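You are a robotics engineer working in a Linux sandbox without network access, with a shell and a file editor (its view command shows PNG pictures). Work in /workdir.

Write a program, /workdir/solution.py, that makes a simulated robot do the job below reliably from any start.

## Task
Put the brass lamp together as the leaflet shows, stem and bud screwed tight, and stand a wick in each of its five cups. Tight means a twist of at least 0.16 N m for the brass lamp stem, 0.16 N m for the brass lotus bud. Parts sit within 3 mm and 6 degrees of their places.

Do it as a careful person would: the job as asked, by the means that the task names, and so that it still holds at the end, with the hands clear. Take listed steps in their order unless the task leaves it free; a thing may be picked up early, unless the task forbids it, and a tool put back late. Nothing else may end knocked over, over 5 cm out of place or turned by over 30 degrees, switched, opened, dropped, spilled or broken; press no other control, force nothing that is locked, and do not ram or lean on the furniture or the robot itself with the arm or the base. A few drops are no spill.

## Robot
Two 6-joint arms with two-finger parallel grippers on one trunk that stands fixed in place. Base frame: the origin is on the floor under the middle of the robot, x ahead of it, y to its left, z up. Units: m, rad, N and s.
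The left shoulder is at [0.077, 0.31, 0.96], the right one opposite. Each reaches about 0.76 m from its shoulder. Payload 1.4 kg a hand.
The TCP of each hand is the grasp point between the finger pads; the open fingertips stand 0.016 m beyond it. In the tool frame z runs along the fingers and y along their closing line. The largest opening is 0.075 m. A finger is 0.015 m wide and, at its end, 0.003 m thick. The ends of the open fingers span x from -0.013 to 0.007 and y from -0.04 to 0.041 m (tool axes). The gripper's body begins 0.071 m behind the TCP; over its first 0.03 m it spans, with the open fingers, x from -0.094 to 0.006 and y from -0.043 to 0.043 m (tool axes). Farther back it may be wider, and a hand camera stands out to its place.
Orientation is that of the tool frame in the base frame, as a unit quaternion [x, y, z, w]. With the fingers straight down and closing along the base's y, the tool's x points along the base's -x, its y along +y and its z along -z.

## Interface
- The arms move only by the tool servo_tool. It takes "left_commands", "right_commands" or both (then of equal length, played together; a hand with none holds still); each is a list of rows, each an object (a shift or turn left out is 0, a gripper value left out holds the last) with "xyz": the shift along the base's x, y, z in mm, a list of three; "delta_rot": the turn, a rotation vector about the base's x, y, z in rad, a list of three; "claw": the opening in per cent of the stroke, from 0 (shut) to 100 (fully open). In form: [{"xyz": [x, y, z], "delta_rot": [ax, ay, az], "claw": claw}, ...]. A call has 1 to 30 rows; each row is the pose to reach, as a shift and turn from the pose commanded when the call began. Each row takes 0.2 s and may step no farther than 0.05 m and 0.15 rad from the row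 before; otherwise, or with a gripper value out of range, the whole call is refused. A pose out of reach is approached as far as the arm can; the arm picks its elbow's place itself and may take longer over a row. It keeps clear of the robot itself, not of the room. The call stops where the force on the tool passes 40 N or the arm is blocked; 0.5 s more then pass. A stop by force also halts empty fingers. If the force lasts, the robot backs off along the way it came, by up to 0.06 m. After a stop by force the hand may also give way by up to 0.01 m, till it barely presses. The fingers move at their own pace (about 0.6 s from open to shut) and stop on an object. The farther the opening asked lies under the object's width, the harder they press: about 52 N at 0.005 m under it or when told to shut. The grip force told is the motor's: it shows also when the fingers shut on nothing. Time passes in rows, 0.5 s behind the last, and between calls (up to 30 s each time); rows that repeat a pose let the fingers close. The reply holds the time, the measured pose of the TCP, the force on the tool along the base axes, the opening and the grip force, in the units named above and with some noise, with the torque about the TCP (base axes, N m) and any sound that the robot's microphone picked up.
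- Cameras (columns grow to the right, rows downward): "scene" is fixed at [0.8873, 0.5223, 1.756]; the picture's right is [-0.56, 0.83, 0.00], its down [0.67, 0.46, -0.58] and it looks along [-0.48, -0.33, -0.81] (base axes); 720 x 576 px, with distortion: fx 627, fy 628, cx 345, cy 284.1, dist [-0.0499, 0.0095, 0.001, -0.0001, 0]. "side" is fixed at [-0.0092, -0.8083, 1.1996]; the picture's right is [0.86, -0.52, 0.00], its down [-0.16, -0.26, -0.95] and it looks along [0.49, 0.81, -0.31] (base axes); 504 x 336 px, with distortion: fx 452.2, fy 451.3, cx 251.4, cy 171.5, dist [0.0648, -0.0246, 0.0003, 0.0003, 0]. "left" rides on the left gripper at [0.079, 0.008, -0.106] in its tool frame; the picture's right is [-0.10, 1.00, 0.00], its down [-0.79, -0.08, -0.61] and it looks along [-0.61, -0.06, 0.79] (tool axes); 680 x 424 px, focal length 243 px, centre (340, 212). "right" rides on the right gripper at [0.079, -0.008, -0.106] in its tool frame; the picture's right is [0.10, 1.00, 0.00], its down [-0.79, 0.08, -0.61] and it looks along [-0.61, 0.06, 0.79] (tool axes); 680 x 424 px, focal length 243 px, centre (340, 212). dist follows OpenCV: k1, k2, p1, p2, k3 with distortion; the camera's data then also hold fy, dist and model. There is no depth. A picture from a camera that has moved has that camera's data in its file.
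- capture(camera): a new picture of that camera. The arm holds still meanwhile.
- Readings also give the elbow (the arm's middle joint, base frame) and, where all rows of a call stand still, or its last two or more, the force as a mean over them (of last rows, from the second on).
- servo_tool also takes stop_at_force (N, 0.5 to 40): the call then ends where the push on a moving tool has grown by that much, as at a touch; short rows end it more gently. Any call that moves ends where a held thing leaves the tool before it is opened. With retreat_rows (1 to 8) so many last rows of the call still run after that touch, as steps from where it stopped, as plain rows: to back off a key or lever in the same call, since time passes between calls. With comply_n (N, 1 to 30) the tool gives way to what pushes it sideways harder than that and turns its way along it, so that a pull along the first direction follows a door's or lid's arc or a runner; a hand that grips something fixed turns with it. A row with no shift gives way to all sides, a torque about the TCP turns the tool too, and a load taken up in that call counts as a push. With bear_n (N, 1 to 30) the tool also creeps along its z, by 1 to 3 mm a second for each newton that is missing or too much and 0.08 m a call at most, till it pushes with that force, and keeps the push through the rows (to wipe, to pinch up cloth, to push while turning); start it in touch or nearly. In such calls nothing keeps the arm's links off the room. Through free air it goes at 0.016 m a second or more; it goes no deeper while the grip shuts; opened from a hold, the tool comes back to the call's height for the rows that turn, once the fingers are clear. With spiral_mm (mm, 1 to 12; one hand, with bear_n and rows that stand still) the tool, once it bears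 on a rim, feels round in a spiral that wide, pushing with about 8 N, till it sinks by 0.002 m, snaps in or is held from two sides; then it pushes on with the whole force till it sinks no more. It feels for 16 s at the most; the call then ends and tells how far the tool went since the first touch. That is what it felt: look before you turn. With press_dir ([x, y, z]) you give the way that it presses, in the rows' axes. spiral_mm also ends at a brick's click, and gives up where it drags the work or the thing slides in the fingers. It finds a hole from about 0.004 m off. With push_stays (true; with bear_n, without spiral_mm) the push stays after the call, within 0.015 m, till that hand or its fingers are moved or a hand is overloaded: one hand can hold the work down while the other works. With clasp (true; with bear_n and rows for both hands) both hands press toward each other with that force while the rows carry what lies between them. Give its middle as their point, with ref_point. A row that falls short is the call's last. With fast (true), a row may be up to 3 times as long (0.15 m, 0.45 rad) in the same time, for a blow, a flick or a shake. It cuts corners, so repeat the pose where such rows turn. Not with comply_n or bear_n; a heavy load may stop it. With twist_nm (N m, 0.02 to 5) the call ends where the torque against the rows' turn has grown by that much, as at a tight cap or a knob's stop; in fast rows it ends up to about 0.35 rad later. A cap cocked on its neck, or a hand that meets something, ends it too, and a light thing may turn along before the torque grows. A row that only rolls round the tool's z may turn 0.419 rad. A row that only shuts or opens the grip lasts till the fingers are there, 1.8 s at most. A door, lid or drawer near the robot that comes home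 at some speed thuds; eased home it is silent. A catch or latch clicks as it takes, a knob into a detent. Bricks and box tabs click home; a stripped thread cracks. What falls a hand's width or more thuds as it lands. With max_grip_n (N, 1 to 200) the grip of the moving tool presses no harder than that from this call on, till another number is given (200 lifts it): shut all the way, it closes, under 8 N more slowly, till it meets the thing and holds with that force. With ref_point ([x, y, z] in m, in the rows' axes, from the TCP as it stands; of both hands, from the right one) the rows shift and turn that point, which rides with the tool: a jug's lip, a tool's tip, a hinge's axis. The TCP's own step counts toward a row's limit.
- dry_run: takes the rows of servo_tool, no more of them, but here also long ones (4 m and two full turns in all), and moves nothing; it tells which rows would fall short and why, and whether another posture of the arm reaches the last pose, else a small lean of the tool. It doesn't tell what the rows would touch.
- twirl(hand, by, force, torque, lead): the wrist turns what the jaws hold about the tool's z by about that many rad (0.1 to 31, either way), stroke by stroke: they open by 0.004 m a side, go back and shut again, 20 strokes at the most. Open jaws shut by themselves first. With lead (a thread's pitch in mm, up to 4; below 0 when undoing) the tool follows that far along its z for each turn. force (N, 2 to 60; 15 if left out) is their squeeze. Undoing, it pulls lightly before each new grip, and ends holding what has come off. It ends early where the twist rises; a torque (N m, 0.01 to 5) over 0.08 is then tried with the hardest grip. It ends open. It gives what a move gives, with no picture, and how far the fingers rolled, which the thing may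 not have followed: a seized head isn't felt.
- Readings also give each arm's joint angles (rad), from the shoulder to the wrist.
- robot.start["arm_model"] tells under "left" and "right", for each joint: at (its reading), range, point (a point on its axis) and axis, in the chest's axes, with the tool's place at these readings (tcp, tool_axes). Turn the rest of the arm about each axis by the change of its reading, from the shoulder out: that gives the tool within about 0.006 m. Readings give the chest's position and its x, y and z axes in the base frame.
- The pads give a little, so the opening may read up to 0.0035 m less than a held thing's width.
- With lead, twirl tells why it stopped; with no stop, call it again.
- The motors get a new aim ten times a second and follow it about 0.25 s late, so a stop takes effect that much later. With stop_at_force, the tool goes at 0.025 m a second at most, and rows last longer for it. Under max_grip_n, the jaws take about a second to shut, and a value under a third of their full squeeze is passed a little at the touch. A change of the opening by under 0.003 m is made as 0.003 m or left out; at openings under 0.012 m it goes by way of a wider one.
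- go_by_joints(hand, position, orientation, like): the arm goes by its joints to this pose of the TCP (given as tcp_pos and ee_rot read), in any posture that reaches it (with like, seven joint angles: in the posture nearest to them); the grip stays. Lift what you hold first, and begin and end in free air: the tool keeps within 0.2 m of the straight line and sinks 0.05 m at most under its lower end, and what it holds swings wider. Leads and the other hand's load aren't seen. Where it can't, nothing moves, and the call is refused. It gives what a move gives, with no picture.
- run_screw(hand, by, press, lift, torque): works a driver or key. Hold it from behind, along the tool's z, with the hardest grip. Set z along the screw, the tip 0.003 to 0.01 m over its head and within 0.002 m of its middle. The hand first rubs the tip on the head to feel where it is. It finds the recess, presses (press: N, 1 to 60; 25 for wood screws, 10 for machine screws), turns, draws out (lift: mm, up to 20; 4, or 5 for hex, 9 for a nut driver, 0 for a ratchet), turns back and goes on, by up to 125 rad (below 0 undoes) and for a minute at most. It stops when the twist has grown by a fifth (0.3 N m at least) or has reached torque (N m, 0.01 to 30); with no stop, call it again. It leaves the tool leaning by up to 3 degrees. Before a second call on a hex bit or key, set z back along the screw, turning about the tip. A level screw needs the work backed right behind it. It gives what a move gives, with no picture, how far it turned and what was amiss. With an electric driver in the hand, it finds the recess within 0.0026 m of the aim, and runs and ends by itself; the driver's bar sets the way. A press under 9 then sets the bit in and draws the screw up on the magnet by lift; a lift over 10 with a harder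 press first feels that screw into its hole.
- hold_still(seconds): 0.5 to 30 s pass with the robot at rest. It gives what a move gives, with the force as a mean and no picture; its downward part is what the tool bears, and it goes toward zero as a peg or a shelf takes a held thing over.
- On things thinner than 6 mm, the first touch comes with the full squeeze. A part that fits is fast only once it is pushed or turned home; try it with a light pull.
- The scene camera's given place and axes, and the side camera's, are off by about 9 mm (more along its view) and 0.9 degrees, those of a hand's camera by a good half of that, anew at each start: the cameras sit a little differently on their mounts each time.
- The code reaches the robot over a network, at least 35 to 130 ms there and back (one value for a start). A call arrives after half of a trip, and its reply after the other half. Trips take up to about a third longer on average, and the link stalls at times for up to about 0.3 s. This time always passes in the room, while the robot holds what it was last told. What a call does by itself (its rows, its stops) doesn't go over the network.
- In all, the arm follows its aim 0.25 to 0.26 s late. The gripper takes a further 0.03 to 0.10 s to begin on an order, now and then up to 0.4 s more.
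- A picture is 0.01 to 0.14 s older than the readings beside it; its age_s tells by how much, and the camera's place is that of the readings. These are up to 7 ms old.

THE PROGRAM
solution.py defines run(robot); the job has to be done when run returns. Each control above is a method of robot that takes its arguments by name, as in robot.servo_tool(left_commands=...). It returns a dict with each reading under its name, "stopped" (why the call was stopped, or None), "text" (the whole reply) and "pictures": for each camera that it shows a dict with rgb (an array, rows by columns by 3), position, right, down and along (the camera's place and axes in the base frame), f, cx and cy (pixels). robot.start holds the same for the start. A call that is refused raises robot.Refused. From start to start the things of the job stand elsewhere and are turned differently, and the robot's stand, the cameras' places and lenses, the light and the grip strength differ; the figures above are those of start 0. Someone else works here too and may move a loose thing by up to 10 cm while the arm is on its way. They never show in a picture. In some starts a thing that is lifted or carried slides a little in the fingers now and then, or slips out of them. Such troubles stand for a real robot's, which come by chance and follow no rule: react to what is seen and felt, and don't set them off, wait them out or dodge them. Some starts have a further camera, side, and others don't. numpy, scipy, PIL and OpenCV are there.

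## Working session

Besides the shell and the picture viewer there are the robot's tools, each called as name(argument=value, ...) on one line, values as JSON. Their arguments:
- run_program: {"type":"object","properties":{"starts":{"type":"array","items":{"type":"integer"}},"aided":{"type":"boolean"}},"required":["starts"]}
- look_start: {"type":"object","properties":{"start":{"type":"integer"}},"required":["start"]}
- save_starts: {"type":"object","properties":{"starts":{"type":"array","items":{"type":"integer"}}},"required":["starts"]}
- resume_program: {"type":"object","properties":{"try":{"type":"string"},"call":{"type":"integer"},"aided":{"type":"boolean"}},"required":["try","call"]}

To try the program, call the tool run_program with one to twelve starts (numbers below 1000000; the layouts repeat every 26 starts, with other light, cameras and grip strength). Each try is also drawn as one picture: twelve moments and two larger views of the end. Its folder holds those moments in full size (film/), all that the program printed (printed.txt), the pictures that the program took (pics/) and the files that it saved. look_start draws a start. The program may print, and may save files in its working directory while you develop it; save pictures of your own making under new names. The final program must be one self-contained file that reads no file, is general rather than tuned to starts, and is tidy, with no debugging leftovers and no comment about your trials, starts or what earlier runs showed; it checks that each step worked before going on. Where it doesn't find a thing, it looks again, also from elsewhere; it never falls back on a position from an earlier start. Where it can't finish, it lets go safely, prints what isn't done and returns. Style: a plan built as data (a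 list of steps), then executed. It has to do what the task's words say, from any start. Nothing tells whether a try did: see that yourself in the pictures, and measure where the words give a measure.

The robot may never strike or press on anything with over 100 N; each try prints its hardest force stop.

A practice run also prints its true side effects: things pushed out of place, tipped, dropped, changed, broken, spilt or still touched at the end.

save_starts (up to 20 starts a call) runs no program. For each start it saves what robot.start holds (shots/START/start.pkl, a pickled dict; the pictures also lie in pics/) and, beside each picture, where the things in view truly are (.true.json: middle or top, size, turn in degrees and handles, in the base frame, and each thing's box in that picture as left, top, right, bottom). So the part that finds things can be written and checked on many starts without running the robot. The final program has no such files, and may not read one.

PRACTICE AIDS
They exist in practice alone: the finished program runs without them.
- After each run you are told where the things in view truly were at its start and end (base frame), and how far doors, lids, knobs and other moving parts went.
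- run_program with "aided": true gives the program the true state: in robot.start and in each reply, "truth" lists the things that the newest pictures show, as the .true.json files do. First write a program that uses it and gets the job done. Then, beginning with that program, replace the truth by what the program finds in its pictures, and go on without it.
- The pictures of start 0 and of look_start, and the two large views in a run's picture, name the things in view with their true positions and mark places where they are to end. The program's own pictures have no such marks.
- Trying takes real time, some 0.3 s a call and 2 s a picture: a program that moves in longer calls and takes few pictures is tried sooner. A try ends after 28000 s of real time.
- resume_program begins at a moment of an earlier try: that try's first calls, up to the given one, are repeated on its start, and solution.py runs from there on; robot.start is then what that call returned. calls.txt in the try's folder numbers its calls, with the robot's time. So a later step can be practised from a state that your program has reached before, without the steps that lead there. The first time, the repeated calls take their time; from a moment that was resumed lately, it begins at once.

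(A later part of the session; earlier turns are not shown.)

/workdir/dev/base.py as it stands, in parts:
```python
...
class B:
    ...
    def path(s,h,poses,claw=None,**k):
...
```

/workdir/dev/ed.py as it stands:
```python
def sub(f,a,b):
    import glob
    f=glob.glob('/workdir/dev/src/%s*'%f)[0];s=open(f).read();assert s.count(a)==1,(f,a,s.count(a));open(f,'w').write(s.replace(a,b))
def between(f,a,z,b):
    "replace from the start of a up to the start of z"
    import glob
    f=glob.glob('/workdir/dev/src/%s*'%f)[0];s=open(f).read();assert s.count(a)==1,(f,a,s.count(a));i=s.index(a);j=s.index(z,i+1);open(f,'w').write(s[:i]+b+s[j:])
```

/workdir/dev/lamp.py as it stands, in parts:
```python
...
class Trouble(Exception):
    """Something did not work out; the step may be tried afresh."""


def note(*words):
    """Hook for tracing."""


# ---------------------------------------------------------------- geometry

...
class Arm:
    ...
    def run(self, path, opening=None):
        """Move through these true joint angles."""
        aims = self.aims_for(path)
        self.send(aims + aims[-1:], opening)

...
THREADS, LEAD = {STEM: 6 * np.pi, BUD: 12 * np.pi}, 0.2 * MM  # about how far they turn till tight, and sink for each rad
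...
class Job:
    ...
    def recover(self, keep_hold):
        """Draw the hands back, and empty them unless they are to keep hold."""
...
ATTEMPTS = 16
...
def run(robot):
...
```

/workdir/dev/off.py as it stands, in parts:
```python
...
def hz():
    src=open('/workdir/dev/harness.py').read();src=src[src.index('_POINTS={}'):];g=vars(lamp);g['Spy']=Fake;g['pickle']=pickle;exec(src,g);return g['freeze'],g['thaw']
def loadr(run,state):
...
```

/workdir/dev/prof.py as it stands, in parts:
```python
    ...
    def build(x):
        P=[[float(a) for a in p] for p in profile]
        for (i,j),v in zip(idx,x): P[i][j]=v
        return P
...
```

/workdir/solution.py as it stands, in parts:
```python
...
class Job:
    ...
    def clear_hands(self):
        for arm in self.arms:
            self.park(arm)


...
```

```bash
cd /workdir/dev; cat src/65_paths.py; sed -n 1,280p src/70_job.py
```

```text
# ---------------------------------------------------------------- paths and viewpoints

MARGIN = 12 * MM


def clearances(arm, scene, joints, opening):
    """The spheres of the arm and its load in these postures, and how far each keeps from everything."""
    centres, radii = arm_spheres(arm, joints, opening, arm.held.skin[::3] if arm.held else np.zeros((0, 3)))
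    gaps = scene.distance(centres, scene.parts) - radii
    if arm.held:  # should it slip out, it is to fall on the counter
        gaps[:, 0] = np.minimum(gaps[:, 0], scene.over_counter(centres[:, 0]))
    return centres, gaps


def plan_path(arm, scene, goal, opening, chance):
    """Postures from the present one to the goal, with free straight moves between them."""
    ends = np.array([arm.joints, goal])
    end_centres, end_gaps = clearances(arm, scene, ends, opening)

    def free(joints):
        centres, gaps = clearances(arm, scene, joints, opening)
        allowed = (end_gaps - MM + 0.2 * norm(centres[:, None] - end_centres)).min(1)
        return (gaps > np.minimum(allowed, MARGIN)).all(1)

    @cache
    def passable(i, j):
        steps = np.linspace(nodes[i], nodes[j], int(5 * lengths[i, j]))
        return free(steps[3::6]).all() and free(steps).all()

    nodes = ends
    shares, rises, backs = np.reshape(np.meshgrid([0, 0.5, 1], [0.02, 0.05, 0.1, 0.16, 0.22], [0, 0.04, 0.1]), (3, -1))
    for spread in (0, 0.15, 0.3, 0.5):
        blends = ends[0] + shares[:, None] * (ends[1] - ends[0]) + chance.normal(0, spread, (len(shares), 6))
        joints, slack = arm.backward(shift(z=rises) @ arm.forward(blends) @ shift(z=-backs))
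        nodes = np.r_[nodes, joints[(slack > 0.05) & free(joints)]]
        tips = arm.forward(nodes)[:, :3, 3]
        lengths = norm(tips[:, None] - tips) / 0.04 + norm(nodes[:, None] - nodes) / 0.3 + 3
        links = lengths.copy()
        while (before := shortest_path(links, indices=0, return_predecessors=True)[1])[1] >= 0:
            chain = [1]
            while chain[0]:
                chain.insert(0, before[chain[0]])
            blocked = next((pair for pair in zip(chain, chain[1:]) if not passable(*sorted(pair))), None)
            if blocked is None:
                return nodes[chain]
            links[blocked] = links[blocked[::-1]] = np.inf
    raise Trouble("there is no free path")


def eased(arm, postures):
    """Joint angles, one for each servo row, that begin and end each stretch gently."""
    path = []
    for start, end in zip(postures, postures[1:]):
        way = twist_between(arm.forward(start), arm.forward(end))
        rows = int(1.5 * max(norm(way[:3]) / 0.04, norm(way[3:]) / 0.13, abs(end - start).max() / 0.13)) + 2
        path += [start + (end - start) * (1 - np.cos(np.pi * row / rows)) / 2 for row in range(1, rows + 1)]
    return path


def plan_vantage(arm, scene, part, near, eyes, chance, lowest=0.0):
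    """A tool pose round the one given that shows the part well, and from another side than these eyes."""
    pivot, view, screens = shift(*part.middle), View(arm, arm.picture), scene.screens(part)
    window = view.clear * (1 - view.silhouette(arm.held.skin)) if arm.held else view.clear
    marks = part.skin[::len(part.skin) // 40 + 1]
    for spread in (1, 1.6, 2.5):
        swings, nudges = spread * chance.normal(size=(2, 1500, 6)) * [[(0, 0, 0, 0.3, 0.3, 0.5)], [(0.025,) * 3 + (0.2,) * 3]]
        poses = nudged(pivot, swings) @ inverse(pivot) @ nudged(near, nudges)
        joints, slack = arm.backward(poses)
        shown = sample(window, np.round(view.project(transform(view.tool @ inverse(poses), marks)))).mean(1)
        sights = (poses @ arm.mount)[:, :3, 3] - part.middle
        apart = norm(unit(sights)[:, None] - unit(np.reshape(eyes, (-1, 3)) - part.middle)).min(1, initial=0.6)
        worth = (0.2 + apart) * np.minimum(max(0.15, 2 * part.reach) / norm(sights), 1) / (1 + 0.1 * norm(joints - arm.joints))
        best = np.argsort(-worth * shown * (slack > 0.1) * (poses[:, 2, 3] > lowest))[:250]
        best = best[(slack[best] > 0.1) & (poses[best, 2, 3] > lowest)]
        best = best[clearances(arm, scene, joints[best], arm.width)[1].min(1, initial=1) > MARGIN + 8 * MM][:24]
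        shares = np.array([visible_outline(part, view.as_from(joints[k]), screens)[4] for k in best])
        if len(best) > 3 and shares.max() > 0.1:
            return poses[best[(worth[best] * shares).argmax()]]
    raise Trouble(f"there is no view of the {part.shape.name}")


# ---------------------------------------------------------------- the job

SURVEY = {  # tool poses for the first pictures: x, y, z, heading, lean, roll
    "left": [(0.27, 0.28, 1.06, -0.1, 0.6, 0.0), (0.42, 0.2, 1.06, -0.2, 0.5, 0.0), (0.30, 0.10, 0.96, -0.2, 0.1, 0.0),
             (0.38, 0.06, 0.96, -0.6, 0.15, 1.1), (0.46, 0.05, 0.96, -0.1, 0.3, 0.0), (0.38, -0.03, 0.98, -1.2, 0.4, 0.0),
             (0.33, -0.04, 0.95, -0.8, 0.15, -0.9)],
    "right": [(0.33, -0.47, 0.97, -0.3, 0.3, 0.0), (0.37, -0.45, 0.88, 0.2, 0.25, 0.0), (0.28, -0.30, 1.04, 0.0, 0.6, 0.0),
              (0.40, -0.30, 0.96, 0.0, 0.1, 1.2), (0.52, -0.27, 0.95, 0.0, 0.25, 0.0), (0.43, -0.17, 0.98, 1.0, 0.35, 0.0),
              (0.27, -0.17, 0.95, 0.1, 0.05, 0.0), (0.38, -0.08, 0.96, 0.6, 0.15, -1.1), (0.47, -0.08, 0.955, 0.1, 0.3, 0.0),
              (0.35, 0.06, 0.97, 0.8, 0.3, 0.0)]}
SEATS = {FOOT: 0.0, DISH: 42 * MM, STEM: 56 * MM, RING: 155 * MM, BUD: 171 * MM}  # heights in the finished lamp
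STUDS = {DISH: FOOT, STEM: FOOT, RING: STEM, BUD: STEM}  # on whose stud each part goes
THREADS, LEAD = {STEM: 6 * np.pi, BUD: 12 * np.pi}, 0.2 * MM  # about how far they turn till tight, and sink for each rad
TIGHT = 0.22  # N m; the task asks for 0.16
HOVER = 22 * MM  # over a stud, for the last look
SWEEPS = [(0, 0), (0, 0), (0, 2), (0, -2), (-3, 0), (0, 4), (0, -4), (3, 0)]  # mm ahead of and beside where a stud is seen
CUP_FLOORS = CUPS @ shift(z=2.5 * MM)
SEATED = np.r_[2 * MM, 2 * MM, 2 * MM, 0.01, 0.01, 0.2]  # doubts about a part on the lamp,
GRIPPED = np.r_[[1.2 * MM] * 3, [0.03] * 3]  # about one in the hand,
SLID = np.r_[3 * MM, 0.5 * MM, 3 * MM, 0.03, 0.1, 0.03]  # about one that has slid there, in the tool's axes,
ASKEW = np.r_[[5 * MM] * 3, [0.2] * 3]  # and about one that may sit wrongly
FAR_REACHES = (16, 12, 9, 7, 5, 4, 3, 2, 2)  # pixels, to find the edges of the lamp from afar


class Job:
    """What is known of the counter and the lamp, and the steps that work on them."""

    def __init__(self, robot):
        self.arms = [Arm(robot, name) for name in SURVEY]
        self.chance = np.random.default_rng(0)
        self.scene = None
        self.lamp, self.cups = {}, {}  # the parts put together, by shape, and the wicks, by cup
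        self.turned = {}  # how far the stem and the bud have been screwed on
        self.lost = []  # parts that went missing, where they were last seen

    def loose(self, shape):
        return [part for part in self.scene.without(*self.lamp.values(), *self.cups.values()) if part.shape is shape]

    # moving

    def move(self, arm, pose, opening=None):
        goal, slack = arm.backward(pose)
        if slack < 0:
            raise Trouble("a pose is out of reach")
        postures = plan_path(arm, self.scene, goal, max(arm.width, opening or 0), self.chance)
        note("move", arm.name, pose[:3, 3], len(postures))
        arm.run(eased(arm, postures), opening)
        arm.trim(postures[-1] - postures[-2])

    def park(self, arm):
        pose = tool_pose(0.15, 0.56 * arm.side, 1.07, 1.25 * arm.side, 0.5)
        if norm(arm.pose[:3, 3] - pose[:3, 3]) > 0.05:
            self.move(arm, pose)

    def travel(self, arm, pose, opening=None):
        """Bring one hand to the pose, with the other out of its way."""
        self.park(self.arms[arm is self.arms[0]])
        self.move(arm, pose, opening)

    def back_off(self, arm):
        arm.withdraw(arm.pose @ shift(z=-RUN_UP))

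    def lift(self, arm):
        arm.withdraw(shift(z=LIFT) @ arm.pose)

    # looking

    def views_of(self, arm, part, near, eyes=(), count=2, lowest=0.0):
        """Pictures of the part from round the pose near, from sides unlike each other and the given eyes."""
        views = []
        for _ in range(count):
            self.travel(arm, plan_vantage(arm, self.scene, part, near, [*eyes, *(view.eye for view in views)], self.chance, lowest))
            views.append(arm.look())
        return views

    def standpoint(self, part, lowest=0.0):
        """An arm, and a tool pose over the part, to look at it from."""
        x, y, z = part.middle
        arm = min(self.arms, key=lambda arm: abs(y - 0.8 * arm.base[1] - 0.2 * arm.pose[1, 3]))
        away = part.middle - arm.base
        near = tool_pose(x, y, z, np.arctan2(away[1], away[0]), np.clip(3.5 * (norm(away[:2]) - 0.38), 0, 0.9))
        return arm, shift(z=max(0.05, lowest - z - 0.02)) @ near @ shift(z=-0.05)

    def views_from_above(self, part, lowest=0.0):
        arm, near = self.standpoint(part, lowest)
        return self.views_of(arm, part, near, lowest=lowest)

    def survey(self):
        """Calibrate both hands and find the board, the mat and the parts."""
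        aside = lambda arm: arm.follow(straight(arm.pose, tool_pose(0.22, 0.36 * arm.side, 1.0, 0, 0.1), 0.04, 0.13))
        views = []
        for arm, other in (self.arms, self.arms[::-1]):
            aside(other)
            for place in SURVEY[arm.name]:
                arm.follow(straight(arm.pose, tool_pose(*place), 0.04, 0.12))
                views.append(arm.look())
        calibrate(self.arms, views)
        board = find_board(views)
        self.scene = scene = Scene(board, find_mat(views, board))
        for shape in (FOOT, DISH, RING, STEM, BUD, WICK):
            centre, reach = (transform(board, PEG), 0.05) if shape is STEM else (board[:3, 3] + (0, 0.04, 0), np.array([0.18, 0.36]))
            scene.parts += search(shape, views, scene.places_for(shape, centre, reach), scene, shape.count)
        note("survey", board[:3, 3], self.scene.mat[:3, 3], *[f"\n   {p.shape.name} {p.middle} {p.tilt / DEG:.0f} {p.match:.2f}" for p in scene.parts])

    def seek(self, shape):
        """The loose parts of this shape.  A missing one is looked for where it got lost, and all over if no other is known."""
        scene, views, known = self.scene, [], len(self.loose(shape))
        on_ground = lambda spot: Part(PATCH, shift(*spot[:2], scene.ground(spot)))
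        likely = [part.middle for part in self.lost[::-1] if part.shape is shape] or [transform(scene.board.pose, PEG + (0.04, 0, 0))]
        marks = [on_ground(spot) for spot in transform(scene.board.pose, grid((-0.13, -0.27, 0), (0.13, 0.39, 0), 0.13).reshape(-1, 3))]
        marks += [on_ground(spot) for spot in likely] + [self.lamp[tray] for tray in (DISH, RING) if tray in self.lamp]
        marks.sort(key=lambda mark: min(norm((mark.middle - spot) * (1, 1, 0.3)) + 0.02 * age for age, spot in enumerate(likely)))
        for mark in marks[:3 if known else None]:
            if len(self.loose(shape)) > known or sum(part.shape is shape for part in scene.parts) >= shape.count:
                break
            with suppress(Trouble):
                views = views[-6:] + self.views_from_above(mark, lowest=0.87 if STEM in self.lamp else 0.93)
                scene.parts += search(shape, views, scene.places_for(shape, mark.middle, 0.1), scene, 1)
            note("seek", shape.name, mark.middle, [(p.middle, round(p.match, 2)) for p in self.loose(shape)])
        if not self.loose(shape):
            raise Trouble(f"the {shape.name} wasn't found")
        return self.loose(shape)

    def forget(self, part):
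        self.scene.parts.remove(part)
        self.lost.append(part)

    def fitted(self, part, views):
        """A loose part as the views show it near its known place; its match is 0 if its colour is wrong."""
        trials, screens = [(Part(part.shape, part.pose), ANYHOW)], self.scene.screens(part)
        if part.tilt < 12 * DEG:
            yaw = np.arctan2(part.pose[1, 0], part.pose[0, 0])
            trials.insert(0, (Part(part.shape, shift(*part.pose[:3, 3]) @ turn("z", yaw)), STANDING))
        found = right_way_round(best_fit(trials, views, screens), views, screens)
        note("refind", part.shape.name, (twist_between(part.pose, found.pose) * 1e3).round(1), "tilt %.0f match %.2f colour %.2f" % (found.tilt / DEG, found.match, colour_share(found, views, screens)), [v.id for v in views])
        found.match *= colour_share(found, views, screens) > 0.6
        return found

    def refind(self, part, found, views):
        """Take over where a loose part was found, or search round it; if it has gone far, the step has to begin again."""
        scene, shape, before = self.scene, part.shape, part.middle
        self.forget(part)
        if found.match < 0.7:
            near = search(shape, views, scene.places_for(shape, before, 0.12), scene, 1)
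            if near and (near[0].match > found.match + 0.1 or found.match < 0.5):
                found = near[0]
        if found.match < 0.5:
            raise Trouble(f"the {shape.name} is no longer there")
        part.pose, part.match = found.pose, found.match
        scene.parts.append(self.lost.pop())
        if norm(part.middle - before) > 15 * MM:
            raise Trouble(f"the {shape.name} has been moved")

    def sight(self, arm, part, near):
        """Look at a loose part from two sides round the pose near, and from two more if it isn't plain; gives the views."""
        views = []
        for _ in range(2):
            views += self.views_of(arm, part, near, [(near @ arm.mount)[:3, 3], *(view.eye for view in views)])
            found = self.fitted(part, views)
            if found.match > 0.75:
                break
        self.refind(part, found, views)
        part.pose = self.scene.settled(part)
        return views

    def height_of(self, shape):
        """How high a part sits on the lamp just now."""
        return SEATS[shape] + (LEAD * max(THREADS[shape] - self.turned[shape], 0) if shape in THREADS else 0)

    def column(self, count=None):
        """The lamp's round parts, or so many of the lowest, as one part."""
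        bodies = [(shape.bodies[0][0], shift(z=self.height_of(shape))) for shape in list(self.lamp)[:count] if shape is not RING]
        return Part(Shape("lamp", bodies, core=(0, 0)), shift(*self.lamp[FOOT].pose[:2, 3], TABLE))

    def refind_lamp(self, views):
        """Bring the lamp in line with fresh views and tell whether they show it; if it has gone far, the step has to begin again."""
        column, before = self.column(), self.lamp[FOOT].middle
        screens = self.scene.screens(*(part for part in self.lamp.values() if part.shape is not RING))
        found = best_fit([(self.column(), STANDING)], views, screens, FAR_REACHES)
        if found.match < 0.55:  # its top part may have come off, or it may stand elsewhere
            trials = [found, self.column(max(len(self.lamp) - 1, 1))]
            trials += [Part(column.shape, pose) for pose in brassy_places(column.shape, column.pose, views)]
            screens = self.scene.screens(*self.lamp.values(), *self.cups.values())
            found = best_fit([(trial, STANDING) for trial in trials], views, screens)
        note("lamp", (twist_between(self.lamp[FOOT].pose, found.pose) * 1e3).round(1), "match %.2f" % found.match, [v.id for v in views])
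        if found.match < 0.5:
            return False
        for shape, part in self.lamp.items():
            yaw = np.arctan2(part.pose[1, 0], part.pose[0, 0]) if shape is RING else 0.0
            part.pose = shift(*transform(found.pose, self.height_of(shape) * UP)) @ turn("z", yaw)
        if RING in self.lamp:
            ring = self.lamp[RING]
            trials = [(Part(RING, ring.pose @ turn("z", yaw * DEG)), SEATED) for yaw in (0, 12, -12, 24, -24, 36)]
            found = best_fit(trials[:1], views, self.scene.screens(ring), FAR_REACHES)
            if found.match < 0.8:
                found = best_fit(trials, views, self.scene.screens(ring), FAR_REACHES)
            note("ring", (twist_between(ring.pose, found.pose) * 1e3).round(1), "match %.2f" % found.match)
            ring.pose, ring.match = found.pose, found.match
            for cup, wick in self.cups.items():
                wick.pose = ring.pose @ CUP_FLOORS[cup]
        for view, slip in zip(views, found.slips):
            view.align(slip, views[-1])
        if norm(self.lamp[FOOT].middle - before) > 15 * MM:
            raise Trouble("the lamp has been moved")
        return True

    def sight_lamp(self, arm, part, near, views=()):
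        """Look at a part of the lamp from two sides round the pose near, and from more till the lamp is made out."""
        views = list(views)
        for count in range(2, 6):
            views += self.views_of(arm, part, near, [view.eye for view in views], count - len(views))
            if self.refind_lamp(views):
                return views
            part = self.lamp[FOOT]
        raise Trouble("the lamp can't be made out")

    def refind_held(self, arm, view):
        """See how the part sits in the hand; it may have swung or slid between the pads."""
        tool, screens = view.tool, self.scene.screens()
        found = best_fit([(arm.held.moved(tool), GRIPPED)], [view], screens, (6, 4, 3, 2))
        if found.match < 0.8:
            doubt = SLID[:, None] * np.kron(np.eye(2), tool[:3, :3].T)
            slid = best_fit([(arm.held.moved(tool @ turn("y", swing * DEG)), doubt) for swing in (0, 7, -7, 14, -14, 22, -22, 32, -32)],
                            [view], screens)
            found = slid if slid.match > max(0.75, found.match + 0.15) else found
        note("held", found.shape.name, (twist_between(tool @ arm.held.pose @ shift(*found.shape.middle), found.pose @ shift(*found.shape.middle)) * 1e3).round(1), "match %.2f" % found.match, "w %.1f" % (arm.width * 1e3), [view.id])
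        if found.match > 0.5:
            arm.held = found.moved(inverse(tool))

    # taking and giving

    def take(self, part, goals):
        """Pick the part up in a grip that suits one of the goals or a resting place; gives the route."""
        shape = part.shape
        route = plan_route(self.arms, self.scene, part, goals)
        arm, near = (route.arm, route.take @ shift(z=-RUN_UP)) if route.arm else self.standpoint(part)
        views = self.sight(arm, part, near)
        route = plan_route(self.arms, self.scene, part, goals)
        if not route.arm:
            raise Trouble(f"the {shape.name} is out of reach")
        arm, planned = route.arm, part.pose
        part.shunned += (route.take,)
        note("route", shape.name, arm.name, "%.1f" % route.cost, (inverse(part.pose) @ route.take)[:3, 2:].T.ravel().round(3), "%.0f" % (route.opening * 1e3), "relay" * all(route.goal is not goal for goal in goals))
        self.travel(arm, route.take @ shift(z=-RUN_UP), route.opening)
        views.append(arm.look())
        if best_fit([(Part(shape, planned), SEATED)], views[-1:], self.scene.screens(part)).match < 0.4:  # it may just have been moved
            views = views[-1:]
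        self.refind(part, self.fitted(part, views), views)
        take = swung(planned, part.pose) @ inverse(planned) @ route.take
        if norm(twist_between(route.take, take)[3:]) > 20 * DEG:
            raise Trouble(f"the {shape.name} lies otherwise than it seemed")
        arm.approach(take, -RUN_UP * take[:3, 2])
        arm.grip(0, 5 if shape is WICK else 8 if route.opening > 0.05 else 200)
        note("gripped", shape.name, "%.1f" % (arm.width * 1e3), (twist_between(take, arm.pose) * 1e3).round(1))
        if not 0.25 * route.opening < arm.width < route.opening - 2 * MM:
            raise Trouble(f"the {shape.name} isn't between the fingers")
        self.scene.parts.remove(part)
        arm.held = part.moved(inverse(arm.pose))
        pads = transform(inverse(take), part.middle)[1] - arm.held.middle[1]
        arm.held = arm.held.moved(shift(y=pads))  # the jaws centre it
        arm.burden_point = arm.held.middle
        arm.bear(shape.weight)
        self.lift(arm)
        self.check_hold(arm)
        return route

    def check_hold(self, arm):
        if arm.width < 0.3 * arm.held.shape.width:
            raise Trouble(f"the {arm.held.shape.name} has slipped out")

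    def let_go(self, arm):
        """Open the hand and draw it back; gives the part as it was left."""
        part, arm.held = arm.held.moved(arm.pose), None
        self.scene.parts.append(part)
        arm.bear(0, arm.width + FINGER_ROOM)
        self.back_off(arm)
        return part
```

```bash
cd /workdir/dev; sed -n 281,600p src/70_job.py; cat x_job.py
```

```text
    def set_down(self, arm, goals, drop, views=()):
        """Put the held part at one of the goals (a function that lists them); gives that goal's number and the part.

        Views are given where the goals lie on the lamp.
        """
        k, pose, rise = plan_giving(arm, self.scene, goals(), drop)
        self.travel(arm, shift(z=LIFT) @ pose)
        view = arm.look()
        if views:
            self.refind_lamp([*views, view])
        self.refind_held(arm, view)
        pose = arm.placing(shift(z=rise) @ goals()[k])
        above = shift(z=8 * MM) @ pose
        asked = arm.approach(above, (LIFT - 8 * MM) * UP)
        arm.follow(straight(above, shift(z=-2 * MM) @ pose, 3.5 * MM) + (asked - above))
        note("down", (twist_between(pose, arm.pose) * 1e3).round(1), "rise %.1f" % (1e3 * rise))
        self.check_hold(arm)
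        if views and arm.pose[2, 3] > pose[2, 3] + 4 * MM:
            raise Trouble(f"the {arm.held.shape.name} doesn't go down")
        return k, self.let_go(arm)

    def lay_aside(self, arm, places):
        return self.set_down(arm, lambda: places, 12 * MM)[1]

    def fetch(self, shape, goals):
        """Get a part into a hand that can put it at one of the goals, by way of resting places if need be; gives that arm."""
        for arm in self.arms:
            if arm.held:
                return arm
        if all(part.tries >= 4 for part in self.loose(shape)):  # what is known of them may be wrong
            for part in self.loose(shape):
                self.forget(part)
        part = min(self.seek(shape), key=lambda part: (part.tries, part.middle[2] < 0.87, part.tilt < 30 * DEG, part.middle[1]))
        part.tries += 1
        for _ in range(3):
            route = self.take(part, goals)
            if any(route.goal is goal for goal in goals):
                return route.arm
            part = self.lay_aside(route.arm, [route.goal])
        raise Trouble(f"no grip on the {shape.name} will do")

    def recover(self, keep_hold):
        """Draw the hands back, and empty them unless they are to keep hold."""
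        for arm in self.arms:
            cramped = self.scene and clearances(arm, self.scene, arm.joints[None], arm.width)[1].min() < MARGIN
            if arm.held and arm.width > 0.3 * arm.held.shape.width:
                if cramped:
                    self.lift(arm)
                if not keep_hold:
                    self.lay_aside(arm, resting_places(self.scene, arm.held.moved(arm.pose), self.scene.parts))
                continue
            if arm.held:
                self.lost.append(arm.held.moved(arm.pose))
                arm.held = None
            arm.bear(0, np.clip(arm.width + FINGER_ROOM, 0.03, MAX_OPENING))
            if cramped:
                self.back_off(arm)

    # the steps

    def find_foot(self):
        for shape in (STEM, FOOT):
            part = self.seek(shape)[0]
        self.lamp[FOOT] = part
        self.scene.mind_leaflet(part)

    def put_on(self, shape):
        """Fetch a part and put it on its stud; gives a view of it there."""
        carrier = self.lamp[STUDS[shape]]
        depth = SEATS[carrier.shape] + carrier.shape.height - SEATS[shape]
        top_of = lambda part: transform(part.pose, part.shape.height * UP)
        seats = lambda: [shift(*top_of(carrier) - depth * UP)]
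        arm = self.fetch(shape, seats())
        above = lambda height: shift(z=depth + height) @ plan_giving(arm, self.scene, seats())[1]
        views = self.sight_lamp(arm, carrier, above(HOVER + 10 * MM))
        self.refind_held(arm, views[-1])
        self.travel(arm, above(HOVER))

        def stud_top():
            latest = [*views, arm.look()]
            self.refind_lamp(latest)
            self.refind_held(arm, latest[-1])
            stud = best_fit([(Part(carrier.shape, carrier.pose), SEATED)], latest, self.scene.screens(carrier), reaches=(4, 3, 2))
            note("stud", (twist_between(carrier.pose, stud.pose) * 1e3).round(1), "%.2f" % stud.match, ((arm.pose @ arm.held.pose)[:3, 3] - top_of(stud)).round(4) * 1e3)
            return top_of(stud if stud.match > 0.6 else carrier)

        for ahead, aside in np.array(SWEEPS) * MM:
            top = stud_top()
            away = top - arm.base
            sunk = self.thread(arm, shift(*top) @ turn("z", np.arctan2(away[1], away[0])) @ shift(ahead, aside), depth)
            if sunk and norm(stud_top()[:2] - (arm.pose @ arm.held.pose)[:2, 3]) < 6 * MM:
                self.lamp[shape], self.turned[shape] = self.let_go(arm), 0.0
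                return arm.look()
            arm.withdraw(shift(z=top[2] + HOVER - (arm.pose @ arm.held.pose)[2, 3]) @ arm.pose)
        raise Trouble(f"the {shape.name} doesn't go on its stud")

    def thread(self, arm, top, depth):
        """Draw the held part, tipped, along x over the stud's top till its hole catches, and let it down; tells whether it sank."""
        upright = inverse(top) @ arm.placing(top)
        at = lambda ahead, height, tilt: top @ shift(ahead, 0, height) @ turn("y", -tilt) @ upright

        def has_room(tilt):
            joints, slack = arm.backward(np.array([at(-5 * MM, HOVER, tilt), at(-5 * MM, -3 * MM, tilt), at(2 * MM, -6 * MM, tilt)]))
            centres, radii = arm_spheres(arm, joints, arm.width)
            return slack.min() > 0.02 and (self.scene.distance(centres, self.scene.parts) > radii).all()

        def height_after(*poses):
            arm.follow(poses)
            self.check_hold(arm)
            note("thread", "%.0f" % (tilt / DEG), ((inverse(top) @ arm.pose @ arm.held.pose)[:3, 3] * 1e3).round(1), arm.force)
            return (arm.pose @ arm.held.pose)[2, 3] - top[2, 3]

        tilt = next(filter(has_room, np.array([8, 5, 2]) * DEG), 0.0)
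        start, behind = at(-5 * MM, HOVER, tilt), at(-5 * MM, -3.5 * MM, tilt)
        touch = height_after(*straight(arm.pose, start, 8 * MM, 0.05), start, *straight(start, behind, 4.3 * MM))
        beyond, level = at(2 * MM, touch - 4.5 * MM, tilt), at(1.5 * MM, touch - 6 * MM, 0)
        height = height_after(*straight(behind, beyond, 3.3 * MM), *straight(beyond, level, 4 * MM, 0.04), at(0, touch - 7 * MM, 0))
        caught = height < touch - 0.7 * MM
        if not caught or arm.held.shape in THREADS:
            return caught
        return height_after(*straight(arm.pose, shift(z=-depth - height - 4 * MM) @ arm.pose, 4 * MM)) < touch - depth + 6 * MM

    def verify(self, part, sits_right, views):
        """Whether a part on the lamp sits right, by these views or else by fresh ones; gives also the part as it was seen."""
        nearest = min(self.arms, key=lambda arm: norm(arm.pose[:3, 3] - part.middle))
        arm, near = (nearest, nearest.pose) if norm(nearest.pose[:3, 3] - part.middle) < 0.12 else self.standpoint(part)
        for again in (False, True):
            if again:
                arm, near = self.standpoint(part)
                views = self.views_of(arm, part, near, count=3)
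            views = self.sight_lamp(arm, part, near, views)
            found = best_fit([(Part(part.shape, part.pose), doubt) for doubt in (SEATED, ASKEW)], views, self.scene.screens(part))
            note("seat", part.shape.name, ((found.middle - part.middle) * 1e3).round(1), "tilt %.1f match %.2f" % (found.tilt / DEG, found.match), [v.id for v in views])
            if found.tilt < 6 * DEG and sits_right(found.middle - part.middle, found.match):
                return True, found
        return False, found

    def mount(self, shape):
        """Put a part on its stud, unless it is there, and see that it sits right; if not, it counts as loose again."""
        views = [] if shape in self.lamp else [self.put_on(shape)]
        right, found = self.verify(self.lamp[shape], lambda miss, match: norm(miss) < 5 * MM and match > 0.5, views)
        if not right and (self.turned[shape] == 0 or found.match < 0.5):
            self.lamp.pop(shape).pose = found.pose
            raise Trouble(f"the {shape.name} doesn't sit right")

    def tighten(self, shape):
        """Turn a part clockwise, stroke by stroke, till the wrist feels it tight."""
        self.mount(shape)
        part = self.lamp[shape]
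        arm, first, sweep = plan_strokes(self.arms, self.scene, part)
        note("strokes", arm.name, "%.0f" % (sweep / DEG), (inverse(part.pose) @ first)[:3, 2:].T)
        part.shunned += (first,)
        count = int(np.ceil(sweep / (30 * DEG)))
        stroke = turn("z", np.linspace(0, -sweep, 4 * count + 1)) @ inverse(part.pose) @ first
        views = self.sight_lamp(arm, self.column(), part.pose @ stroke[2 * count] @ shift(z=-RUN_UP))
        self.travel(arm, part.pose @ stroke[0] @ shift(z=-RUN_UP), shape.width + FINGER_ROOM)
        self.refind_lamp(views + [arm.look()])
        arm.approach(part.pose @ stroke[0], -RUN_UP * stroke[0, :3, 2])

        def resistance(start, end):
            arm.follow(part.pose @ stroke[4 * start + 1:4 * end + 1])
            return arm.moment[2]

        idle, tight, limit = [resistance(leg, leg + 1) for leg in range(count)], 0, max(self.turned[shape], THREADS[shape]) + 15
        note("idle", np.array(idle))
        while tight < 2:
            if self.turned[shape] > limit:
                raise Trouble(f"the {shape.name} doesn't get tight")
            views = [arm.look()]
            arm.follow(part.pose @ stroke[-2::-1])
            self.refind_lamp(views + [arm.look()])
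            arm.grip(0)
            if arm.width < 0.5 * shape.width:
                raise Trouble(f"the {shape.name} isn't between the fingers")
            arm.burden, arm.burden_point = np.r_[1.5 * UP, 0, 0, 0], np.zeros(3)
            marks = range(count + 1) if tight or self.turned[shape] + sweep > THREADS[shape] - 1 else (0, count)
            for start, end in zip(marks, marks[1:]):
                torque = resistance(start, end) - idle[end - 1]
                self.turned[shape] += sweep * (end - start) / count
                tight = tight + torque // TIGHT if torque > TIGHT and self.turned[shape] > 0.6 * THREADS[shape] else 0
                note("turn", "%.1f %.2f" % (self.turned[shape], torque), (twist_between(part.pose @ stroke[4 * end], arm.pose) * 1e3).round(0), arm.force, "%.1f" % (arm.width * 1e3))
                if tight >= 2:
                    break
            arm.bear(0, shape.width + FINGER_ROOM)
        self.turned[shape] = max(self.turned[shape], THREADS[shape])
        self.back_off(arm)

    def fill_cups(self, count):
        """Stand wicks in the cups till so many are filled."""
        while len(self.cups) < count:
            ring, free = self.lamp[RING], [cup for cup in range(len(CUPS)) if cup not in self.cups]
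            goals = lambda: list(ring.pose @ CUP_FLOORS[free] @ shift(z=1.0 * MM))
            arm = self.fetch(WICK, goals())
            free = [cup for cup, goal in zip(free, goals()) if parts_distance(goal[None, :3, 3], self.loose(WICK)) > 12 * MM]
            views = self.sight_lamp(arm, ring, shift(z=LIFT) @ plan_giving(arm, self.scene, goals())[1])
            self.refind_held(arm, views[-1])
            k, wick = self.set_down(arm, goals, 4 * MM, views)
            self.cups[free[k]] = wick
            self.check_wick(free[k], [arm.look()], 2.3 * MM)

    def check_wick(self, cup, views, leeway):
        """See that a wick stands upright in the middle of this cup; if not, it counts as loose again."""
        right, found = self.verify(self.cups[cup], lambda miss, match: norm(miss[:2]) < leeway and match > 0.7, views)
        if not right:
            self.cups.pop(cup).pose = found.pose
            raise Trouble("a wick doesn't stand right")

    def review(self):
        """See that all wicks still stand."""
        self.fill_cups(len(CUPS))
        arm, near = self.standpoint(self.lamp[RING])
        views = self.views_of(arm, self.lamp[RING], near, count=3)
        for cup in range(len(CUPS)):
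            self.check_wick(cup, views, 2.7 * MM)

    def clear_hands(self):
        for arm in self.arms:
            self.park(arm)


PLAN = [
    ("look the counter over", Job.survey),
    ("find the foot", Job.find_foot),
    ("put the dish on the foot", Job.mount, DISH),
    ("stand the stem on the foot", Job.mount, STEM),
    ("screw the stem tight", Job.tighten, STEM),
    ("put the ring on the stem", Job.mount, RING),
    ("stand the bud on the stem", Job.mount, BUD),
    ("screw the bud tight", Job.tighten, BUD),
    *[(f"stand wick {count} in a cup", Job.fill_cups, count) for count in range(1, len(CUPS) + 1)],
    ("see that all wicks stand", Job.review),
    ("draw the hands back", Job.clear_hands),
]
ATTEMPTS = 16


def carry_out(job, title, action, *arguments):
    """Do one step, afresh after each trouble; tells whether it got done."""
    for attempt in range(ATTEMPTS):
        try:
            action(job, *arguments)
            return True
        except Trouble as trouble:
            print(f"{title}: {trouble}")
            note("TROUBLE", title, trouble)
        for _ in range(3):
            with suppress(Trouble):
                job.recover(keep_hold=attempt % 2 == 0)
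                break
    return False


def run(robot):
    job = Job(robot)
    for number, step in enumerate(PLAN):
        if not carry_out(job, *step):
            with suppress(Trouble):
                job.clear_hands()
            print("Not done: " + "; ".join(title for title, *_ in PLAN[number:]))
            return
    print("The lamp is put together, with a wick in each cup.")
def main(robot):
    first=0
    if 'STATE' in globals():
        first,job=restore(robot)
        if 'PATCH' in globals(): first=PATCH(job,first)
    else: job=Job(robot)
    for number in range(first,min(len(PLAN),LAST)):
        note('STEP',PLAN[number][0],'t=%s'%(_CALLS[-1][2].get('time') if _CALLS else 0))
        if not carry_out(job,*PLAN[number]):
            print('FAILED',PLAN[number][0]);note('FAILED');return
        checkpoint('s%d'%(number+1),(number+1,job))
    note('DONE t=%s'%_CALLS[-1][2].get('time'))
LAST=99
run=guarded(main)
```

```bash
cd /workdir; ls runs | tail -25; d=$(ls -d runs/026_start* | head -1); ls $d; head -5 $d/calls.txt; cat dev/harness.py; cat dev/tq.py; du -sh runs; df -h . | tail -1
```

```text
025_start3
025_start59
025_start65
025_start70
025_start73
026_start4
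026_start54
026_start57
026_start61
026_start62
026_start63
026_start69
026_start72
026_start74
026_start75
027_start102
027_start78
027_start79
027_start83
027_start84
027_start86
027_start90
027_start92
027_start93
027_start94
calls.txt
film
film.png
log.pkl
out.txt
pics
printed.txt
solution.py
state_s10_500.pkl
state_s11_525.pkl
state_s12_554.pkl
state_s13_580.pkl
state_s14_586.pkl
state_s15_587.pkl
state_s1_36.pkl
state_s2_36.pkl
state_s3_66.pkl
state_s4_97.pkl
state_s5_196.pkl
state_s6_223.pkl
state_s7_269.pkl
state_s8_445.pkl
state_s9_473.pkl
1 1.6 s servo_tool
2 3.6 s servo_tool
3 3.8 s capture
4 5.7 s servo_tool
5 5.8 s capture
import pickle,base64,zlib,traceback,time as _time
np.set_printoptions(precision=4,suppress=True,linewidth=220)
_OUT=open('out.txt','w'); _VIEWS=[]; _CALLS=[]
def note(*w):
    print('[%d]'%len(_CALLS),*w,file=_OUT); _OUT.flush()
_lk=Arm.look
def _look(arm):
    s=_lk(arm); pic=arm.picture; s.id=len(_VIEWS)
    _VIEWS.append(dict(hand=arm.name,pic={k:pic[k] for k in('f','cx','cy')},png=cv2.imencode('.png',np.asarray(pic['rgb']))[1],reading=s.reading.copy(),width=s.width,offset=arm.offset.copy(),mount=arm.mount.copy(),call=len(_CALLS),held=arm.held and (arm.held.shape.name,arm.held.pose.copy())))
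    return s
Arm.look=_look
class Spy:
    def __init__(s,r): s.r=r; s.start=r.start; s.Refused=r.Refused; s.truth=r.start.get('truth')
    def __getattr__(s,n):
        def f(**k):
            o=getattr(s.r,n)(**k)
            if o.get('truth'): s.truth=o['truth']
            _CALLS.append((n,k,{a:b for a,b in o.items() if a!='pictures'}))
            return o
        return f
def dump(robot):
    pickle.dump(dict(views=_VIEWS,calls=_CALLS,start={k:v for k,v in robot.start.items() if k!='pictures'},cams={h:{k:v for k,v in p.items() if k!='rgb'} for h,p in robot.start.get('pictures',{}).items()}),open('log.pkl','wb'))
def guarded(fn):
    def run(robot):
        r=Spy(robot)
        try: fn(r)
        except BaseException: note(traceback.format_exc()); print('EXC')
        finally: dump(r)
    return run
_POINTS={}
class _P(pickle.Pickler):
    def persistent_id(s,o):
        if isinstance(o,(Spy,)) or type(o).__name__=='Fake': return 'robot'
        if isinstance(o,Shape): return o.name
        if isinstance(o,View): return 'view'
        if isinstance(o,np.ndarray) and o.shape==(424,680,3): return 'rgb'
    def reducer_override(s,o):
        if isinstance(o,type) and globals().get(o.__name__) is o: return (eval,('_G[%r]'%o.__name__,))
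        return NotImplemented
def freeze(state):
    import io;b=io.BytesIO();_P(b).dump(state);return b.getvalue()
def thaw(blob,robot):
    import io,builtins;builtins._G=globals()
    u=pickle.Unpickler(io.BytesIO(blob));u.persistent_load=lambda k:robot if k=='robot' else None if k=='view' else np.zeros((424,680,3),np.uint8) if k=='rgb' else globals()[k.upper()]
    return u.load()
def restore(robot): return thaw(zlib.decompress(base64.b85decode(STATE)),robot)
def checkpoint(name,state):
    note('checkpoint',name);open('state_%s_%d.pkl'%(name,len(_CALLS)),'wb').write(freeze(state))
import sys,re,pickle,glob,numpy as np
for run in sorted(r for b in sys.argv[1:] for r in glob.glob('/workdir/runs/%s*'%b)):
  L=pickle.load(open(run+'/log.pkl','rb'));rows={}
  for l in open(run+'/out.txt'):
    w=l.split()
    if len(w)<2: continue
    if w[1]=='STEP': name=w[4]
    if w[1]=='turn':
        n=int(w[0][1:-1]);g=lambda m,k:next((t['yaw'] for t in L['calls'][m-1][2].get('truth') or [] if t['name'].endswith(k)),np.nan)
        d=-((g(n,name)-g(n-1,name)+180)%360-180)
        rows.setdefault(name,[]).append((float(w[2]),float(w[3]),d))
  for name,R in rows.items():
    R=np.array(R);print(run[-7:],name,'max early %.2f'%R[:-7,1].max(),' '.join('%.1f:%.2f(%.0f)'%tuple(r) for r in R[-7:]))
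9.3G	runs
/dev/vda        252G   12G   70G  14% /
```

```bash
cd /workdir/dev; cat ed.py; python - <<'E'
import sys
sys.path.insert(0,'.')
from ed import *
sub('00','''    """Something did not work out; the step may be tried afresh."""
''','''    """Something did not work out; the step may be tried afresh."""
    effort = 1  # how many of a step's attempts it uses up


class Missing(Trouble):
    """A part was looked for all over the counter in vain."""
    effort = 5
''')
sub('70','''raise Trouble(f"the {shape.name} wasn't found")''','''raise Missing(f"the {shape.name} wasn't found")''')
sub('70','''        self.turned[shape] = max(self.turned[shape], THREADS[shape])
''','''        print(f"The {shape.name} is tight: it resists with {torque:.2f} N m.")
        self.turned[shape] = max(self.turned[shape], THREADS[shape])
''')
between('70','ATTEMPTS = 16','def run(robot):','''ATTEMPTS = 16
SETBACKS = (Trouble, ValueError, IndexError, cv2.error)  # the last three: pictures from which nothing can be reckoned


def carry_out(job, title, action, *arguments):
    """Do one step, afresh after each setback; tells whether it got done."""
    used = 0
    while used < ATTEMPTS:
        try:
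            action(job, *arguments)
            return True
        except SETBACKS as setback:
            print(f"{title}: {setback}")
            note("TROUBLE", title, setback, *([] if isinstance(setback, Trouble) else [__import__("traceback").format_exc()]))
            used += getattr(setback, "effort", 1)
        for _ in range(3):
            with suppress(*SETBACKS):
                job.recover(keep_hold=used % 2 == 1 and used < ATTEMPTS)
                break
    return False


''')
E
tail -42 src/70_job.py
cat > build.py <<'E'
import sys,glob,base64,pickle,zlib,re
# build.py [lib | x_foo.py [state.pkl]]  -> solution.py ; no args = the clean program
src=''.join(open(f).read() for f in sorted(glob.glob('/workdir/dev/src/*.py')))
open('/workdir/dev/lamp.py','w').write(src)
if len(sys.argv)==1:
    src=src.replace('def note(*words):\n    """Hook for tracing."""\n\n\n','')
    src=re.sub(r'(?m)^ +note\(.*\n','',src)
    assert 'note' not in src and '.id' not in src
    compile(src,'solution.py','exec')
elif sys.argv[1]!='lib':
    src+='\n'+open('/workdir/dev/harness.py').read()
    if len(sys.argv)>2: src+='\nSTATE=%r\n'%base64.b85encode(zlib.compress(open(sys.argv[2],'rb').read())).decode()
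    src+='\n'+open(sys.argv[1]).read()
if len(sys.argv)<2 or sys.argv[1]!='lib': open('/workdir/solution.py','w').write(src)
E
```

```text
def sub(f,a,b):
    import glob
    f=glob.glob('/workdir/dev/src/%s*'%f)[0];s=open(f).read();assert s.count(a)==1,(f,a,s.count(a));open(f,'w').write(s.replace(a,b))
def between(f,a,z,b):
    "replace from the start of a up to the start of z"
    import glob
    f=glob.glob('/workdir/dev/src/%s*'%f)[0];s=open(f).read();assert s.count(a)==1,(f,a,s.count(a));i=s.index(a);j=s.index(z,i+1);open(f,'w').write(s[:i]+b+s[j:])
    ("find the foot", Job.find_foot),
    ("put the dish on the foot", Job.mount, DISH),
    ("stand the stem on the foot", Job.mount, STEM),
    ("screw the stem tight", Job.tighten, STEM),
    ("put the ring on the stem", Job.mount, RING),
    ("stand the bud on the stem", Job.mount, BUD),
    ("screw the bud tight", Job.tighten, BUD),
    *[(f"stand wick {count} in a cup", Job.fill_cups, count) for count in range(1, len(CUPS) + 1)],
    ("see that all wicks stand", Job.review),
    ("draw the hands back", Job.clear_hands),
]
ATTEMPTS = 16
SETBACKS = (Trouble, ValueError, IndexError, cv2.error)  # the last three: pictures from which nothing can be reckoned


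def carry_out(job, title, action, *arguments):
    """Do one step, afresh after each setback; tells whether it got done."""
    used = 0
    while used < ATTEMPTS:
        try:
            action(job, *arguments)
            return True
        except SETBACKS as setback:
            print(f"{title}: {setback}")
            note("TROUBLE", title, setback, *([] if isinstance(setback, Trouble) else [__import__("traceback").format_exc()]))
            used += getattr(setback, "effort", 1)
        for _ in range(3):
            with suppress(*SETBACKS):
                job.recover(keep_hold=used % 2 == 1 and used < ATTEMPTS)
                break
    return False


def run(robot):
    job = Job(robot)
    for number, step in enumerate(PLAN):
        if not carry_out(job, *step):
            with suppress(Trouble):
                job.clear_hands()
            print("Not done: " + "; ".join(title for title, *_ in PLAN[number:]))
            return
    print("The lamp is put together, with a wick in each cup.")
```

```bash
cd /workdir/dev; export OMP_NUM_THREADS=1 OPENBLAS_NUM_THREADS=1; python - <<'E'
import sys
sys.path.insert(0,'.')
from ed import *
sub('70','''            with suppress(Trouble):
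                job.clear_hands()''','''            with suppress(*SETBACKS):
                job.clear_hands()''')
E
python build.py lib; timeout 500 python fake.py 0 2>&1 | tail -5; python build.py; wc -l ../solution.py; python -m pyflakes ../solution.py 2>&1 | head; grep -n "^import\|^from" ../solution.py; cp -r src src_bak9
```

```text
 0 ok sim 1148 pics 203 cpu 66 relays 2
      PRINT The stem is tight: it resists with 0.40 N m.
      PRINT The bud is tight: it resists with 0.40 N m.
1877 ../solution.py
python3.13: No module named pyflakes
9:from contextlib import suppress
10:from copy import copy
11:from dataclasses import dataclass
12:from functools import cache, cached_property
13:from itertools import combinations
15:import cv2
16:import numpy as np
17:from scipy import linalg, ndimage
18:from scipy.sparse.csgraph import shortest_path
19:from scipy.spatial.transform import Rotation
```

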